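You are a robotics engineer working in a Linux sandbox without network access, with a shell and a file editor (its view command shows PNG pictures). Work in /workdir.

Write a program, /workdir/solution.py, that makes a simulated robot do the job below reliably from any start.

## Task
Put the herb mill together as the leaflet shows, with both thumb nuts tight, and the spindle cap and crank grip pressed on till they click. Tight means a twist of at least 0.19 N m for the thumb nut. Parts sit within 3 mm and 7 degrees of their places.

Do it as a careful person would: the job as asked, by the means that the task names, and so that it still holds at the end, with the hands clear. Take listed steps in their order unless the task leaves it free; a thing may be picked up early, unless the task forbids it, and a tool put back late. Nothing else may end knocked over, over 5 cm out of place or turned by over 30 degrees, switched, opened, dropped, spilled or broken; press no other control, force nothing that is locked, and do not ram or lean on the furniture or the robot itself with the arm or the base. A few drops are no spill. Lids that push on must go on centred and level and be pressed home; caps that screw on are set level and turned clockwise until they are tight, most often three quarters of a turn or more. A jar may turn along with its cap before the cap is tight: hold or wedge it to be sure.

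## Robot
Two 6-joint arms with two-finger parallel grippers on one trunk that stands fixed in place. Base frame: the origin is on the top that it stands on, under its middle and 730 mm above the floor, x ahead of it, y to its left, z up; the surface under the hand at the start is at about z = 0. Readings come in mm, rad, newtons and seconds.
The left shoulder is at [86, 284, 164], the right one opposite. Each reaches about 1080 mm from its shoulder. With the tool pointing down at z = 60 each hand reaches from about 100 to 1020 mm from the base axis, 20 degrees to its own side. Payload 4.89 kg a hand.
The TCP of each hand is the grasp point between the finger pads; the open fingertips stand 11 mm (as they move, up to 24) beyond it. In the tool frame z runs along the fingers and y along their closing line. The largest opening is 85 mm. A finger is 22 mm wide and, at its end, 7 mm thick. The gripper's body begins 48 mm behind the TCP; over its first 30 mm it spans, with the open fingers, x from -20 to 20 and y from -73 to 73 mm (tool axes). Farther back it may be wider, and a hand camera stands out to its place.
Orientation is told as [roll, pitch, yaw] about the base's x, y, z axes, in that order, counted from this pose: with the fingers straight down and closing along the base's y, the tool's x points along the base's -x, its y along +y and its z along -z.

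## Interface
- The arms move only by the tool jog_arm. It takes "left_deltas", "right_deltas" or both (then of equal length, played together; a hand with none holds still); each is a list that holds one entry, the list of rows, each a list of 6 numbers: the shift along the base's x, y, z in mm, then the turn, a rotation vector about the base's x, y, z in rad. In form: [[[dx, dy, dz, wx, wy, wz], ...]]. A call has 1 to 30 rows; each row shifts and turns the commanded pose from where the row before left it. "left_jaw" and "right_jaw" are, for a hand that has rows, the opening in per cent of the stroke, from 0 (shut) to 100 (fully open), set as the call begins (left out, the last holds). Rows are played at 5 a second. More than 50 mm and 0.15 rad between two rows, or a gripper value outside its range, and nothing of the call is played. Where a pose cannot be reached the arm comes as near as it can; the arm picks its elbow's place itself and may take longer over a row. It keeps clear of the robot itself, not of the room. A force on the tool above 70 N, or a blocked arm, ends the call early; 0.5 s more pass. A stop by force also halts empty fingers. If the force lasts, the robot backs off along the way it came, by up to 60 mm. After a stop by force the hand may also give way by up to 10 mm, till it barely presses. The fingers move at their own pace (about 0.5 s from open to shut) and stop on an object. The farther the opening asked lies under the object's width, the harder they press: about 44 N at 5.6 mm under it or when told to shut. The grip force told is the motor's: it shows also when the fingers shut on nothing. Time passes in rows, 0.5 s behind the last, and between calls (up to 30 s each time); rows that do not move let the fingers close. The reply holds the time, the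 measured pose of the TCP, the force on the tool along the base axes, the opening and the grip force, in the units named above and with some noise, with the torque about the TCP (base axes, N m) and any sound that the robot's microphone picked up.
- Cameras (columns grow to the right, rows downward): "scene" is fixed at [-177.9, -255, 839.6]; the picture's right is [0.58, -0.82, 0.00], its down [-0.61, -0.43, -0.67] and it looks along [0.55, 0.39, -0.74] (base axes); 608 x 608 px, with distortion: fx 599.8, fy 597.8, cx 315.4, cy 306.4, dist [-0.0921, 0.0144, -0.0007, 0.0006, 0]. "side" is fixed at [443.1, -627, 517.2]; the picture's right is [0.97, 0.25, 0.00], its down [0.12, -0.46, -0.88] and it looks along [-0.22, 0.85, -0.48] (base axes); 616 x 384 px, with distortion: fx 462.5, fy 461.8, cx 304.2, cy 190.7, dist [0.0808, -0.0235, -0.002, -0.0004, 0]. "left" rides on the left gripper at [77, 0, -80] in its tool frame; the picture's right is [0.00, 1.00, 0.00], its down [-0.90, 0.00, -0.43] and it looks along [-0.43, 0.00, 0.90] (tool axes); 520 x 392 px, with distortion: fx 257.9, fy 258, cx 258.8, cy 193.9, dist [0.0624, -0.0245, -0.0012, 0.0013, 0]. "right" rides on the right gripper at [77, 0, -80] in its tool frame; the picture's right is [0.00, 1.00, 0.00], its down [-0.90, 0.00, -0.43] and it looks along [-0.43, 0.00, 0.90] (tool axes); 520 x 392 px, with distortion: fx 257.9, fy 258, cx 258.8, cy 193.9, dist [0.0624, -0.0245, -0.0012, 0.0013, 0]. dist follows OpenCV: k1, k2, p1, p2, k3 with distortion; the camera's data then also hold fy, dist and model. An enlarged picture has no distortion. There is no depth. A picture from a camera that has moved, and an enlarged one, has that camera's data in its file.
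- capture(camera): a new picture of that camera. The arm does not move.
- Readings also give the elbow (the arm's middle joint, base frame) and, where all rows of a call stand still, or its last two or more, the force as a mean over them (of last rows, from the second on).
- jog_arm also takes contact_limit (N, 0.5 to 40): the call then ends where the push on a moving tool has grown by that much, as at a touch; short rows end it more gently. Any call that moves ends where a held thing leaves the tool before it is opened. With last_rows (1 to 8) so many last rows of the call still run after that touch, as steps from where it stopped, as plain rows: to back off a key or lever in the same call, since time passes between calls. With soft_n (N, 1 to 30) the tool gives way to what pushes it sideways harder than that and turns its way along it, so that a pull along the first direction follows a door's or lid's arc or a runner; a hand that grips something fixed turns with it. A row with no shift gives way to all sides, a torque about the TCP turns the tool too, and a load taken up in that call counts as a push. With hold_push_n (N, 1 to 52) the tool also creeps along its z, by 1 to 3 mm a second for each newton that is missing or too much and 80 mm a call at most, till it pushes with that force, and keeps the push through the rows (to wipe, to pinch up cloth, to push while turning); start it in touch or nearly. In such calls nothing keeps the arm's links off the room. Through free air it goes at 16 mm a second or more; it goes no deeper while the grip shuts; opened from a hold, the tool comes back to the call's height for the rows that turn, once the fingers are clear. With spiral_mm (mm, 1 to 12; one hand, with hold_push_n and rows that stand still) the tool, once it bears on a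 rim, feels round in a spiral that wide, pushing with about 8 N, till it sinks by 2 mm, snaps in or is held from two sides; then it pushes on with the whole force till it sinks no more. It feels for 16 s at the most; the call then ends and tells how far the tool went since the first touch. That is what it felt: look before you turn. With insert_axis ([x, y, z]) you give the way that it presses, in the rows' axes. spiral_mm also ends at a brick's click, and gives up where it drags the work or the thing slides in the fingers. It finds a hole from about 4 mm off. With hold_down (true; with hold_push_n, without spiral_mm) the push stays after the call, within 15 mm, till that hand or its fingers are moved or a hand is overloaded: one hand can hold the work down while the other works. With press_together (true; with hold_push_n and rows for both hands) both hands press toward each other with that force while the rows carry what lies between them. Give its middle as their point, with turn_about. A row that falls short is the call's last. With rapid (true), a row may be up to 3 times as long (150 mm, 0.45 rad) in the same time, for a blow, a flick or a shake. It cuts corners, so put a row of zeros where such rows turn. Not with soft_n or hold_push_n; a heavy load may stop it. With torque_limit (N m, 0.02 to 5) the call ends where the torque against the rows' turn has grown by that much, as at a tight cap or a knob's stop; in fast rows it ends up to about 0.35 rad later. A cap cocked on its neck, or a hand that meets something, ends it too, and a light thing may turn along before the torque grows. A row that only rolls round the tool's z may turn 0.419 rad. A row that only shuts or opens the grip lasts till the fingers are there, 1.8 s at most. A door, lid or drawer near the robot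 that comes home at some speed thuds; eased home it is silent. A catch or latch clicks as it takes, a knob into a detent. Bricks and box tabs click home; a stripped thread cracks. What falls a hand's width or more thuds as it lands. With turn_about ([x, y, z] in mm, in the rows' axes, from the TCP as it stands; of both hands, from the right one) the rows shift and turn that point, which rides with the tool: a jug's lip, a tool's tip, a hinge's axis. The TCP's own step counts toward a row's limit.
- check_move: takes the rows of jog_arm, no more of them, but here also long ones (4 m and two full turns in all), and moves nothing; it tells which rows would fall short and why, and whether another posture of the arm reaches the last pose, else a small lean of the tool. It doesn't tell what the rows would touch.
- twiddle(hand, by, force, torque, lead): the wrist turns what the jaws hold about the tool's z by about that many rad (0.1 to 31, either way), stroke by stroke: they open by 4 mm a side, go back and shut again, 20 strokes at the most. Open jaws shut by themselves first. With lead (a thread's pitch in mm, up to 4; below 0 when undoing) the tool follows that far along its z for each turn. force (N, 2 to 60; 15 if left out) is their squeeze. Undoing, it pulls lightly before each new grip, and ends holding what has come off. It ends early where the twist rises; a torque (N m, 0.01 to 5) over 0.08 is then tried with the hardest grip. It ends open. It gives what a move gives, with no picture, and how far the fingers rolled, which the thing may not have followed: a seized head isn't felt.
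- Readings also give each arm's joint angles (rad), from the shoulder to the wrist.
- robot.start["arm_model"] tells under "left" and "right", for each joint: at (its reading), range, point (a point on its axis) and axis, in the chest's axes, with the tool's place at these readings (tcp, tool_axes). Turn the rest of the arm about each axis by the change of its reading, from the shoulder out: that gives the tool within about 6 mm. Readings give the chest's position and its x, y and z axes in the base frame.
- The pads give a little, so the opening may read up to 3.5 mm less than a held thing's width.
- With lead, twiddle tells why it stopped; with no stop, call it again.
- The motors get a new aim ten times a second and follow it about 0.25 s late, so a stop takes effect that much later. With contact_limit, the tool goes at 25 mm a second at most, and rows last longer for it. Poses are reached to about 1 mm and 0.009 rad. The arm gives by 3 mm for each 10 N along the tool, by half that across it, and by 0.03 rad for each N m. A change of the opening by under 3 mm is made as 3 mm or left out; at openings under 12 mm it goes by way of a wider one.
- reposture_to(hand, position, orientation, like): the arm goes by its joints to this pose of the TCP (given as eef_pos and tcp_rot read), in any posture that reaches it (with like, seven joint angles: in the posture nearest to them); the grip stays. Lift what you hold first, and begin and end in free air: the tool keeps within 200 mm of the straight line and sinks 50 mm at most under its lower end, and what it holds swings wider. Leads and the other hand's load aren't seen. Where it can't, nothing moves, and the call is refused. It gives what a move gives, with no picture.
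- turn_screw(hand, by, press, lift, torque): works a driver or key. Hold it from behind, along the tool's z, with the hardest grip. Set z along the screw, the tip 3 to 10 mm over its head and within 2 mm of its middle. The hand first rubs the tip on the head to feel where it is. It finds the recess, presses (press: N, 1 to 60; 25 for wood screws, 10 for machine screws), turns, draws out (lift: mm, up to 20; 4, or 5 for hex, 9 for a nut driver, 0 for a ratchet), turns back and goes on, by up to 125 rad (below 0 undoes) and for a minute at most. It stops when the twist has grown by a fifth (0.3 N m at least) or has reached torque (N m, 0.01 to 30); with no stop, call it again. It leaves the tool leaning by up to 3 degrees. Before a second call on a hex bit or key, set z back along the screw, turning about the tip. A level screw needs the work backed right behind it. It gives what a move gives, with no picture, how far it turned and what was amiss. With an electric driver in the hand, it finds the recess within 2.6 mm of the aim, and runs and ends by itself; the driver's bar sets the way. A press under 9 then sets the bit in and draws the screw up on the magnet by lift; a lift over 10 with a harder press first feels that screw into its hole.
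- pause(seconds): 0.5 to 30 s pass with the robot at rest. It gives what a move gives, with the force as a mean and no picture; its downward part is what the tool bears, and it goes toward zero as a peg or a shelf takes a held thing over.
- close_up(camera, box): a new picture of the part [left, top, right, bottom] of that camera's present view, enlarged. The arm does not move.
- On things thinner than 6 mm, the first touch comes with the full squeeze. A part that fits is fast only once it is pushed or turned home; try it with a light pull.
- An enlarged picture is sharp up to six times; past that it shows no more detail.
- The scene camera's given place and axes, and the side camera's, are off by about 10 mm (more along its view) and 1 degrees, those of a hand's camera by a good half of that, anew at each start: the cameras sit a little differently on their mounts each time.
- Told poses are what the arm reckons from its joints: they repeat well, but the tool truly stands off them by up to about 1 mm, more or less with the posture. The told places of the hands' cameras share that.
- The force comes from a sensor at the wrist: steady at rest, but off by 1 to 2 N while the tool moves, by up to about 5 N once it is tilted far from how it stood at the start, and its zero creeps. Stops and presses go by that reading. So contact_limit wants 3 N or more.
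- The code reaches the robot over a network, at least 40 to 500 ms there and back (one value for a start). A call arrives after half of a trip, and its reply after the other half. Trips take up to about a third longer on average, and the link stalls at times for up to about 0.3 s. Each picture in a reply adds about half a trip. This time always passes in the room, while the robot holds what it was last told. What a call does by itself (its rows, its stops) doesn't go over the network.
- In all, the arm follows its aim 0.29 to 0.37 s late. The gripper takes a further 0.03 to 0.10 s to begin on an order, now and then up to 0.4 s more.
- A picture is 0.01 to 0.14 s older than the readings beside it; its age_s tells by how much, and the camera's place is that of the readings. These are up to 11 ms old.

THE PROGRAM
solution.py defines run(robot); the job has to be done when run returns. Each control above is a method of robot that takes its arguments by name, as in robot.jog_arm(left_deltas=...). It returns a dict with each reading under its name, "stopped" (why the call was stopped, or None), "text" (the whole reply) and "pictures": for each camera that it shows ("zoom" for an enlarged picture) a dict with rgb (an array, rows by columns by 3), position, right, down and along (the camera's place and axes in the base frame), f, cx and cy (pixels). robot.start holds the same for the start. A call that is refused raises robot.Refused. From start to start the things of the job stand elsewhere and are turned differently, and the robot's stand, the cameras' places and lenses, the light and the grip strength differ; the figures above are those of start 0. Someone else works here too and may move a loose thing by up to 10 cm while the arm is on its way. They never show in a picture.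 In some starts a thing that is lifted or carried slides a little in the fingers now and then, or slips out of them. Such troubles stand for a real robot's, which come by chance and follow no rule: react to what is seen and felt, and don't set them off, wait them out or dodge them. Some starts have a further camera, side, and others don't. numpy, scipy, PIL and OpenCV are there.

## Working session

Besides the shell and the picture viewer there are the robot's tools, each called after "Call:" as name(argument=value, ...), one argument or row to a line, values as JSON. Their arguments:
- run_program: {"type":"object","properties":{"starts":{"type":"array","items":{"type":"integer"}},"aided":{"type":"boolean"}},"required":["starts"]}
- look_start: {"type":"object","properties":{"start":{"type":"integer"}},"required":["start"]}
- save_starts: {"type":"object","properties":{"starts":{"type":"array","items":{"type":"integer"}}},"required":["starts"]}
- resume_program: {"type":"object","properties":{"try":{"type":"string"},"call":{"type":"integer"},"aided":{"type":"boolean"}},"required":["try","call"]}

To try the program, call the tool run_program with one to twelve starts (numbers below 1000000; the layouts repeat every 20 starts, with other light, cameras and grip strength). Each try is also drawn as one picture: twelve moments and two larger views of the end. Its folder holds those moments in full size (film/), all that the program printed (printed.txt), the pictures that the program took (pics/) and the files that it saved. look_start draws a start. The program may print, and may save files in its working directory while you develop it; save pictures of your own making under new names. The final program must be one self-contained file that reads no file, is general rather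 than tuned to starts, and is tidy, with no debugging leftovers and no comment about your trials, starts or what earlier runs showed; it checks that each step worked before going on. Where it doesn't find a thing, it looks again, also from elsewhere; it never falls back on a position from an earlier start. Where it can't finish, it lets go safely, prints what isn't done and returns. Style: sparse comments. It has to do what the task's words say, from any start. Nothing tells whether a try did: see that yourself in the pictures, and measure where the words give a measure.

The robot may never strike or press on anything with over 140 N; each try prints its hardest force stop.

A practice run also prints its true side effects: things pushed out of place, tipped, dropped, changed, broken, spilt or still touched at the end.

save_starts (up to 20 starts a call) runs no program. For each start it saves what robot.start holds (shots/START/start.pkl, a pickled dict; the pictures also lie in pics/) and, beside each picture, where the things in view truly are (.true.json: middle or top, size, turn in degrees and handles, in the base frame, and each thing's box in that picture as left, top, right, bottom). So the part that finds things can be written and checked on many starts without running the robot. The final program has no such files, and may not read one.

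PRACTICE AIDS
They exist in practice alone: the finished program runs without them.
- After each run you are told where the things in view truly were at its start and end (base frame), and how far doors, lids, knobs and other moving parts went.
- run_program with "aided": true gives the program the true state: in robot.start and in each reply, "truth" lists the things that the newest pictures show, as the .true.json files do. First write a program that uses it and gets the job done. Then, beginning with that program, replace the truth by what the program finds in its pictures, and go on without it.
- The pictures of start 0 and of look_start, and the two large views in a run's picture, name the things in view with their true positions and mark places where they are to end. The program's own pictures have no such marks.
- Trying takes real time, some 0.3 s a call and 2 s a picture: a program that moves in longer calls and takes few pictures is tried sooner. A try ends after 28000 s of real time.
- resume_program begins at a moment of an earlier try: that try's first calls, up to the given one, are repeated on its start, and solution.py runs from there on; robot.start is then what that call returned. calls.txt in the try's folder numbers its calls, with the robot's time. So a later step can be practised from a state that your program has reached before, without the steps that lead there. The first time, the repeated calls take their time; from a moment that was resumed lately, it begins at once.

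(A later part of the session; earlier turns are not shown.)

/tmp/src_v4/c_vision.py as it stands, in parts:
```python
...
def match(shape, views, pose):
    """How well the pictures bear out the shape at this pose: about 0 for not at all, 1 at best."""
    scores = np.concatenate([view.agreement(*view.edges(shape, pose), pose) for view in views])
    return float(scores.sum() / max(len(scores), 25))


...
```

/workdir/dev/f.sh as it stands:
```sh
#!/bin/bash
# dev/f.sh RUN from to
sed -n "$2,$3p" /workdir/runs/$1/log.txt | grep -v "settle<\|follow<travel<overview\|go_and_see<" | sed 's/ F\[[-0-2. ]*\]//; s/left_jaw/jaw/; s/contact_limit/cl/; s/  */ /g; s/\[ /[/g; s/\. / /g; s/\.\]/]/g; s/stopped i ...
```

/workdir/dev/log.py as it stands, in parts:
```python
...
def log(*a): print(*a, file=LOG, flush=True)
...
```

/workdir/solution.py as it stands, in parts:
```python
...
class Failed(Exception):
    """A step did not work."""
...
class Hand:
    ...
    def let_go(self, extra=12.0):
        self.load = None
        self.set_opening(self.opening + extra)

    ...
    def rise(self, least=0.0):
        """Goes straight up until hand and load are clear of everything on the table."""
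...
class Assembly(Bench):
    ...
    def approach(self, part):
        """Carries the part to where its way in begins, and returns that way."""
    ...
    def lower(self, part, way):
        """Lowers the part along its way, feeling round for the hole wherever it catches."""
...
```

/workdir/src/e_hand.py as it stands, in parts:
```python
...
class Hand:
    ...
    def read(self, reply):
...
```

```bash
cd /workdir && python3 - <<'EOF'
import glob,re
n=0
for f in sorted(glob.glob('runs/*/log.txt')):
    L=open(f).read().split('\n'); n+=1
    for i,l in enumerate(L):
        if l.startswith('#') and 'left the tool' in l:
            prev=[x for x in L[max(0,i-12):i] if x.startswith('#') and 'set_opening<take' in x]
            nxt=[x for x in L[i:i+4] if x.startswith('!!')]
            m=re.match(r'#(\d+) t(\d+) (\S+) l (\[.*?\])',l)
            tp=re.match(r'#(\d+) t(\d+)',prev[-1]).group(2) if prev else None
            print(f.split('/')[1], m.group(3), m.group(4), 'dt', int(m.group(2))-int(tp) if tp else None, nxt[0][3:60] if nxt else '')
print(n)
EOF
```

```text
018_start6 rise<lift<bring_out [235.8 213.1  66.1] dt 1 bring_out: the cone slipped out of the fingers
019_start6 follow<travel<approach [304.3 -18.2 129.1] dt 4 slip_on: the ring slipped out of the fingers
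020_start6 settle<screw_on<fit [359.6 239.  144.9] dt None 
029_start20 rise<lift<fetch [459.  -95.7  77.8] dt 2 slip_on: the hopper slipped out of the fingers
030_start23 rise<lift<fetch [ 468.2 -128.8   64.9] dt 2 slip_on: the cone slipped out of the fingers
032_start28 follow<travel<set_down [440.  282.7  68.9] dt 4 set_down: the ring slipped out of the fingers
032_start28 rise<lift<fetch [ 562.9 -194.7   77.3] dt 1 slip_on: the hopper slipped out of the fingers
032_start31 rise<lift<fetch [281.3 269.5  69.4] dt 1 slide_in: the drawer slipped out of the fingers
032_start34 follow<travel<approach [226.3 -49.6 121. ] dt 4 screw_on: the nut slipped out of the fingers
032_start43 follow<travel<set_down [162.2 -11.8  86.5] dt 6 set_down: the nut slipped out of the fingers
032_start58 follow<travel<approach [180.8 -27.9  98.1] dt 4 slide_in: the drawer slipped out of the fingers
032_start58 set_opening<regrip<screw_on [130.9 237.7 140.9] dt None screw_on: the fingers did not close on the nut
032_start58 follow<travel<approach [332.5  93.9 146.7] dt 4 slip_on: the crank slipped out of the fingers
032_start58 follow<travel<approach [392.5 203.  103.5] dt 4 press_on: the cap slipped out of the fingers
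040_start16 follow<travel<set_down [181.4 -85.4  96. ] dt 12 set_down: the cap slipped out of the fingers
040_start16 rise<drop_test<run [218.5 -29.4  66.9] dt 2 
043_start27 follow<travel<set_down [154.6 110.1  64.7] dt 5 set_down: the drawer slipped out of the fingers
043_start27 follow<travel<set_down [150.7 109.9  65.6] dt 4 set_down: the drawer slipped out of the fingers
043_start28 follow<travel<set_down [440.5 286.9  72.8] dt 5 set_down: the ring slipped out of the fingers
043_start34 rise<lift<bring_out [ 394.1 -113.5   78.7] dt 2 bring_out: the hopper slipped out of the fingers
043_start34 rise<lift<fetch [321.8 345.   77. ] dt 1 slip_on: the ring slipped out of the fingers
043_start34 rise<lift<fetch [321.  344.3  76.7] dt 2 slip_on: the ring slipped out of the fingers
043_start34 follow<travel<approach [184.9  -6.  119.9] dt 5 slip_on: the crank slipped out of the fingers
043_start43 follow<travel<set_down [199.6 -60.3  83.8] dt 7 set_down: the nut slipped out of the fingers
043_start43 set_down<stand_up<find [203.4 -67.5  47.4] dt 11 set_down: the nut slipped out of the fingers
043_start43 rise<lift<fetch [371.6 320.6  76.2] dt 2 slip_on: the ring slipped out of the fingers
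043_start73 follow<travel<approach [242.8 -11.2 197.6] dt 6 slip_on: the cone slipped out of the fingers
043_start73 follow<travel<approach [279.8  91.3 172.5] dt 4 slip_on: the ring slipped out of the fingers
044_start104 rise<lift<fetch [450.9 549.6  76.7] dt 3 slip_on: the ring slipped out of the fingers
044_start104 rise<lift<bring_out [ 31.8 115.6  65.2] dt 2 bring_out: the crank slipped out of the fingers
044_start104 follow<travel<set_down [204.6  50.4  57.5] dt 7 set_down: the crank slipped out of the fingers
044_start108 follow<travel<approach [275.2  59.2 138.5] dt 5 slip_on: the crank slipped out of the fingers
044_start109 rise<lift<fetch [ 371.  -121.4   67.9] dt 1 screw_on: the nut slipped out of the fingers
045_start112 follow<travel<approach [ 309.1 -109.1  106.5] dt 4 slip_on: the crank slipped out of the fingers
045_start113 rise<lift<fetch [319.5 200.6  76.5] dt 2 slip_on: the ring slipped out of the fingers
045_start119 follow<travel<approach [280.6 241.3 189.3] dt 4 slip_on: the ring slipped out of the fingers
046_start115 rise<lift<fetch [  96.4 -122.3   68. ] dt 2 screw_on: the nut slipped out of the fingers
046_start134 follow<travel<approach [349.2 192.7 182.4] dt 4 slip_on: the ring slipped out of the fingers
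046_start134 follow<travel<approach [325.6   1.9 160.1] dt 4 screw_on: the nut slipped out of the fingers
84
```

```bash
cd /workdir && cat > dev/cap.py <<'EOF'

_po = Assembly.press_on
def press_on(self, part):
    if not hasattr(self, 'sab') and part.kind == 'cap':
        self.sab = 1
        self.lower(part, self.approach(part)); self.hand.let_go(); self.hand.rise(30)
        raise Failed('test: cap left unpressed')
    return _po(self, part)
Assembly.press_on = press_on
_pinch = Assembly.pinch
def pinch(self, grip):
    if not hasattr(self, 'sab2'):
        self.sab2 = 1
        return False
    return _pinch(self, grip)
Assembly.pinch = pinch
EOF
cat dev/mk.sh; dev/mk.sh dev/log.py dev/cap.py; tail -5 solution.py
```

```text
#!/bin/bash
cd /workdir; cat src/*.py "$@" > solution.py; python3 -m py_compile solution.py
    if not hasattr(self, 'sab2'):
        self.sab2 = 1
        return False
    return _pinch(self, grip)
Assembly.pinch = pinch
```

Call:
run_program(
  starts=[15,3],
  aided=true,
)

```text
start 15: the program ran to its end; ended at 1338 s after 724 calls; force stops 0; side effects: none; picture: runs/047_start15/film.png
truly, at the start (base frame, mm): mill housing middle [389.0, 19.0, 52.0], turned -175.0 degrees; catch drawer middle [334.0, 326.0, 19.0], turned -166.0 degrees; spindle middle [533.0, 251.0, 59.0], turned -75.0 degrees; burr spring middle [361.0, 128.0, 6.0], turned 55.0 degrees; cone burr middle [640.0, 316.0, 10.0], turned 171.0 degrees; ring burr middle [216.0, 267.0, 15.0], turned -130.0 degrees; hopper middle [439.0, -155.0, 21.0], turned -70.0 degrees; crank middle [172.0, -21.0, 10.0], turned 58.0 degrees; thumb nut middle [96.0, -122.0, 11.0], turned 123.0 degrees; thumb nut middle [239.0, -14.0, 11.0], turned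 -57.0 degrees; spindle cap middle [246.0, 87.0, 8.0], turned 105.0 degrees; crank grip middle [178.0, -166.0, 16.0], turned -17.0 degrees; spindle stand middle [533.0, 251.0, 15.0], turned -75.0 degrees; cornflower tea packet middle [460.0, -272.0, 10.0], turned -90.0 degrees; leaflet middle [632.0, -36.0, 133.0], turned -91.0 degrees; marigold tea packet middle [360.0, -272.0, 10.0], turned -90.0 degrees
truly, at the end (base frame, mm): mill housing middle [389.0, 18.0, 52.0], turned -175.0 degrees; catch drawer middle [389.0, 24.0, 29.0], turned -175.0 degrees; spindle middle [389.0, 5.0, 103.0], turned -88.0 degrees; burr spring middle [390.0, 5.0, 72.0], turned 52.0 degrees; cone burr middle [390.0, 5.0, 88.0], turned 161.0 degrees; ring burr middle [390.0, 6.0, 75.0], turned -125.0 degrees; hopper middle [390.0, 5.0, 111.0], turned 5.0 degrees; crank middle [355.0, 3.0, 144.0], turned -177.0 degrees; thumb nut middle [452.0, 11.0, 105.0], turned 103.0 degrees; thumb nut middle [328.0, 0.0, 105.0], turned -65.0 degrees; spindle cap middle [389.0, 4.0, 156.0], turned -119.0 degrees; crank grip middle [318.0, 1.0, 153.0], turned -29.0 degrees; cream mailer left back ear middle [411.0, -425.0, 2.0], turned to 0.0 degrees (shut 90.0, open 0.0); cream mailer back wall middle [412.0, -540.0, 2.0], turned to -0.0 degrees (shut 90.0, open 0.0); cream mailer middle [327.0, -540.0, 2.0], turned -90.0 degrees; cream mailer left outer wall middle [327.0, -418.0, 2.0], turned to -0.0 degrees (shut 90.0, open 0.0)
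truly, parts that move: cream mailer left back ear turns from 90 (shut) to 0 (open) degrees: 0 at the start, 0 to 0 on the way, 0 at the end; cream mailer back wall turns from 90 (shut) to 0 (open) degrees: -0 at the start, -0 to -0 on the way, -0 at the end; cream mailer left outer wall turns from 90 (shut) to 0 (open) degrees: -0 at the start, -0 to -0 on the way, -0 at the end; cream mailer left inner wall turns from 90 (shut) to 0 (open) degrees: 0 at the start, 0 to 0 on the way, 0 at the end
The nut took a twist of 0.31 N m.
The nut took a twist of 0.30 N m.
Trying again: test: cap left unpressed
The herb mill is together.

start 3: the program ran to its end; ended at 1127 s after 766 calls; force stops 0; side effects: none; picture: runs/047_start3/film.png
truly, at the start (base frame, mm): mill housing middle [223.0, 192.0, 52.0], turned -113.0 degrees; catch drawer middle [218.0, 417.0, 19.0], turned -151.0 degrees; spindle middle [375.0, 211.0, 59.0], turned -59.0 degrees; burr spring middle [134.0, 64.0, 6.0], turned 173.0 degrees; cone burr middle [54.0, 283.0, 10.0], turned -97.0 degrees; ring burr middle [371.0, 322.0, 15.0], turned 95.0 degrees; hopper middle [352.0, -139.0, 21.0], turned -86.0 degrees; crank middle [271.0, -71.0, 10.0], turned 64.0 degrees; thumb nut middle [201.0, 7.0, 11.0], turned 23.0 degrees; thumb nut middle [78.0, 82.0, 11.0], turned 19.0 degrees; spindle cap middle [252.0, -146.0, 8.0], turned -156.0 degrees; crank grip middle [131.0, -117.0, 16.0], turned 121.0 degrees; leaflet middle [534.0, 115.0, 133.0], turned -90.0 degrees; spindle stand middle [375.0, 211.0, 15.0], turned -59.0 degrees
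truly, at the end (base frame, mm): mill housing middle [314.0, 71.0, 52.0], turned -106.0 degrees; catch drawer middle [309.0, 73.0, 29.0], turned -106.0 degrees; spindle middle [326.0, 67.0, 103.0], turned -17.0 degrees; cone burr middle [326.0, 68.0, 88.0], turned -156.0 degrees; ring burr middle [326.0, 68.0, 75.0], turned 93.0 degrees; hopper middle [326.0, 68.0, 111.0], turned -107.0 degrees; crank middle [316.0, 34.0, 144.0], turned -106.0 degrees; thumb nut middle [309.0, 8.0, 105.0], turned 27.0 degrees; thumb nut middle [344.0, 127.0, 105.0], turned 83.0 degrees; spindle cap middle [326.0, 66.0, 156.0], turned -117.0 degrees; crank grip middle [306.0, -1.0, 153.0], turned 120.0 degrees; leaflet middle [581.0, -540.0, 148.0], turned -90.0 degrees; cream mailer left lid wing middle [397.0, -437.0, 2.0], turned to 0.0 degrees (shut 90.0, open 0.0); cream mailer lid middle [396.0, -540.0, 2.0], turned to -0.0 degrees (shut 90.0, open 0.0); cream mailer left back ear middle [311.0, -425.0, 2.0], turned to 0.0 degrees (shut 90.0, open 0.0); cream mailer back wall middle [313.0, -540.0, 2.0], turned to -0.0 degrees (shut 90.0, open 0.0)
truly, parts that move: cream mailer left lid wing turns from 90 (shut) to 0 (open) degrees: 0 at the start, 0 to 0 on the way, 0 at the end; cream mailer lid turns from 90 (shut) to 0 (open) degrees: -0 at the start, -0 to -0 on the way, -0 at the end; cream mailer tuck flap turns from 90 (shut) to 0 (open) degrees: -0 at the start, -0 to -0 on the way, -0 at the end; cream mailer left inner wall turns from 90 (shut) to 0 (open) degrees: 0 at the start, 0 to 0 on the way, 0 at the end; cream mailer left back ear turns from 90 (shut) to 0 (open) degrees: 0 at the start, 0 to 0 on the way, 0 at the end; cream mailer back wall turns from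 90 (shut) to 0 (open) degrees: -0 at the start, -0 to -0 on the way, -0 at the end
The nut took a twist of 0.33 N m.
The nut took a twist of 0.29 N m.
Trying again: test: cap left unpressed
The herb mill is together.
```

```bash
cd /workdir && for s in 15; do echo "=== $s"; n=$(grep -n "== pinch_on" runs/047_start$s/log.txt | head -1 | cut -d: -f1); dev/f.sh 047_start$s $((n+15)) $((n+140)) 150 | grep -v "follow<\|rise<\|housing q"; done; dev/mk.sh dev/log.py
```

```text
=== 15
#561 t1070 take<lift<bring_out l [175.2 -163.9 33.5] [0 15 135] w42.4 g0 cl=7 
#564 t1075 set_opening<take<lift l [175.9 -163.1 32.7] [-0 15 135] w25.6 g22 jaw=0 
 TRUTH grip [178.0, -166.0, 57.0] yaw -17.0 tilt 1 z [41.0, 72.0]
 fit129 check_hold<lift grip q0.65 d[-0.3 0.3 0.7 0 0 0 ] at [178.4 -166.1 41.6] yaw -0.0
 fit130 check_hold<lift grip q0.71 d[0.2 -0.2 9.5 -0.5 -0.5 0 ] at [178.9 -166.6 42.4] yaw 0.0
== set_down 
 TRUTH grip [199.0, -130.0, 47.0] yaw -17.0 tilt 1 z [31.0, 63.0]
#569 t1084 set_down<bring_out<fetch l [197 -127.3 32.4] [-0 15 135] w25.6 g22 cl=4  TOUCH
 TRUTH grip [200.0, -130.0, 16.0] yaw -17.0 tilt 1 z [0.0, 31.0]
#570 t1086 set_opening<let_go<set_down l [197 -127.3 32.4] [-0 15 135] w37.2 g0 jaw=44.2 
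 fit131 inspect<see grip q0.92 d[-0 -0.6 0 0 0 0 ] at [199.9 -130.8 0 ] yaw 0.0
 fit132 take<lift grip q0.51 d[0.3 0.3 0 0 0 0 ] at [200.2 -130.5 0 ] yaw 0.0
#579 t1098 take<lift<fetch l [199.5 -129.8 33.9] [0 0 135] w42.0 g0 cl=7 
#583 t1103 set_opening<take<lift l [200.5 -130.7 33.7] [0 0 135] w25.6 g22 jaw=0 
 TRUTH grip [200.0, -130.0, 55.0] yaw -16.0 tilt 1 z [40.0, 71.0]
 fit133 check_hold<lift grip q0.53 d[-0.1 0.2 0.6 0 0 -0 ] at [200 -130 40.4] yaw -0.0
 fit134 check_hold<lift grip q0.56 d[0.3 -0.4 10.2 1.5 1.5 0 ] at [200.4 -130.7 42 ] yaw 0.0
 TRUTH grip [275.0, -50.0, 145.0] yaw -154.0 tilt 1 z [129.0, 161.0]
 TRUTH grip [319.0, -3.0, 174.0] yaw -26.0 tilt 1 z [158.0, 190.0]
 fit135 check_hold<approach grip q0.56 d[0.1 -0.1 0.2 0 -0 -0 ] at [319.1 -2.4 159 ] yaw -10.1
 fit136 check_hold<approach grip q0.56 d[0.3 -0.2 8.4 -0.1 -0.1 0 ] at [319.2 -2.5 159.2] yaw -10.1
#594 t1128 lower<slip_on<pinch_on l [319.2 -3 170 ] [-0 0 125] w25.6 g22 cl=4  TOUCH
 TRUTH crank [355.0, 1.0, 143.0] yaw -174.0 tilt 6 z [129.0, 156.0]
 TRUTH grip [319.0, -3.0, 152.0] yaw -26.0 tilt 1 z [136.0, 168.0]
#595 t1130 set_opening<let_go<slip_on l [319.2 -3.1 170 ] [-0 0 125] w37.2 g0 jaw=44.2 
 TRUTH grip [318.0, -3.0, 152.0] yaw -25.0 tilt 5 z [136.0, 169.0]
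== is_seated grip
 fit139 measure_mill<is_seated crank q0.87 d[0.1 0.5 0 0 -0 -0.1] at [389.1 4.2 136.1] yaw -174.5
 fit140 is_seated<check_on_mill grip q0.53 d[0.6 0.2 -0.8 -0.3 0.1 0 ] at [317.9 -2.8 137.4] yaw -175.0
 fit141 is_seated<check_on_mill grip q0.49 d[-0.1 0.2 -30.5 -0.1 1.3 0 ] at [318.6 -2.8 136.7] yaw -175.0
 -> True
== is_seated grip
 fit143 measure_mill<is_seated crank q0.87 d[-0.6 -0.2 -0 -0 0 0.1] at [389.7 4.3 136.1] yaw -174.4
 fit144 is_seated<check_on_mill grip q0.52 d[0.9 0.2 -0.6 0.1 0.4 0 ] at [318.1 -2.9 137.6] yaw -174.9
 fit145 is_seated<check_on_mill grip q0.50 d[0.8 0.3 -30.3 0.4 0.5 -0 ] at [318.3 -2.9 136.9] yaw -174.9
 -> True
 fit146 take<turn_crank grip q0.58 d[-0.1 0.5 -0 0 0 0 ] at [318.2 -3.3 137.6] yaw -174.9
#620 t1161 take<turn_crank<pinch_on l [318.8 -3.2 171.4] [0 -0 20] w42.0 g0 cl=7 
#624 t1167 set_opening<take<turn_crank l [318.5 -2.8 171.5] [0 0 20] w26.0 g22 jaw=0 
#625 t1174 turn_crank<pinch_on<fit l [368.3 72.8 171.8] [0 0 -58] w26.0 g22 cl=10 
 TRUTH spindle [390.0, 5.0, 103.0] yaw -161.0 tilt 0 z [48.0, 157.0]
 TRUTH crank [380.0, 38.0, 143.0] yaw 108.0 tilt 5 z [130.0, 156.0]
 TRUTH grip [368.0, 72.0, 152.0] yaw -104.0 tilt 5 z [135.0, 169.0]
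#626 t1179 turn_crank<pinch_on<fit l [435.5 59.8 172 ] [-0 0 -115] w26.0 g22 cl=10 
 TRUTH spindle [390.0, 5.0, 103.0] yaw 141.0 tilt 0 z [48.0, 157.0]
 TRUTH crank [412.0, 31.0, 143.0] yaw 51.0 tilt 5 z [130.0, 156.0]
 TRUTH grip [435.0, 59.0, 152.0] yaw -161.0 tilt 5 z [135.0, 169.0]
#627 t1181 set_opening<let_go<turn_crank l [435.5 59.8 172 ] [-0 0 -115] w38.0 g0 jaw=44.7 
 fit148 measure_mill<turn_crank crank q0.62 d[0.8 -0.3 0 -0 0 0 ] at [390.4 4.7 136.1] yaw 50.6
== pinch grip
#639 t1202 pinch<pinch<pinch_on l [452.7 79.4 151.5] [-90 0 -40] w50.4 g0 F[1 3 -7] cl=5 
#640 t1203 pinch<pinch<pinch_on l [452.9 79.9 154 ] [-90 0 -39] w43.2 g0 F[2 4 -8] jaw=50.6 
 TRUTH grip [435.0, 60.0, 154.0] yaw -161.0 tilt 3 z [138.0, 171.0]
#641 t1205 pinch<pinch<pinch_on l [446.7 72.4 153.5] [-90 0 -39] w43.2 g0 F[1 4 -8] cl=8 
#642 t1212 pinch<pinch<pinch_on l [446.7 72.4 153.4] [-90 0 -39] w36.0 g22 F[1 4 -8] jaw=0 heard: snap
 TRUTH crank [411.0, 31.0, 145.0] yaw 51.0 tilt 1 z [135.0, 155.0]
 TRUTH grip [434.0, 59.0, 156.0] yaw -161.0 tilt 1 z [140.0, 172.0]
#643 t1214 set_opening<pinch<pinch l [446.9 72.3 154.3] [-90 0 -39] w45.2 g0 F[1 3 -8] jaw=52.9 
#644 t1216 pinch<pinch<pinch_on l [468.9 99.7 153.5] [-90 0 -39] w45.2 g0 F[0 3 -8] 
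== is_seated grip
 fit150 measure_mill<is_seated crank q0.83 d[0 -0.4 0 -0 0 0.5] at [391 4.3 136.1] yaw 51.2
 fit151 is_seated<fit grip q0.52 d[-1 -0.7 -1.3 0.5 -0.4 -0 ] at [436.5 60.3 136.9] yaw -174.9
 fit152 is_seated<fit grip q0.43 d[-0.5 -0.5 -30.8 0.1 -0.7 0 ] at [436 60.1 136.4] yaw -174.9
 -> True
 fit153 inspect<see cap q0.96 d[-0.2 0.6 0 0 0 0 ] at [246.9 87.4 0 ] yaw 0.0
 fit154 take<lift cap q0.91 d[0 -0 0 0 0 0] at [246.9 87.4 0 ] yaw 0.0
#662 t1242 take<lift<fetch l [247.6 87.4 27.5] [0 0 30] w36.4 g0 cl=7 
#666 t1248 set_opening<take<lift l [247.6 87.4 27.6] [-0 0 30] w19.6 g22 jaw=0 
 TRUTH cap [246.0, 87.0, 48.0] yaw 105.0 tilt 0 z [40.0, 55.0]
 fit155 check_hold<lift cap q0.86 d[-0.1 0 0.7 -0 0 -0 ] at [246.5 87.5 40.9] yaw -0.0
 fit156 check_hold<lift cap q0.85 d[-0.2 -0 8.9 0 -0.1 0 ] at [246.5 87.5 41.1] yaw 0.0
 TRUTH cap [390.0, 4.0, 170.0] yaw 110.0 tilt 0 z [162.0, 177.0]
```

```bash
cd /workdir; grep -c sab solution.py; df -h /workdir | tail -1
```

```text
0
/dev/vda        252G  6.9G   75G   9% /
```

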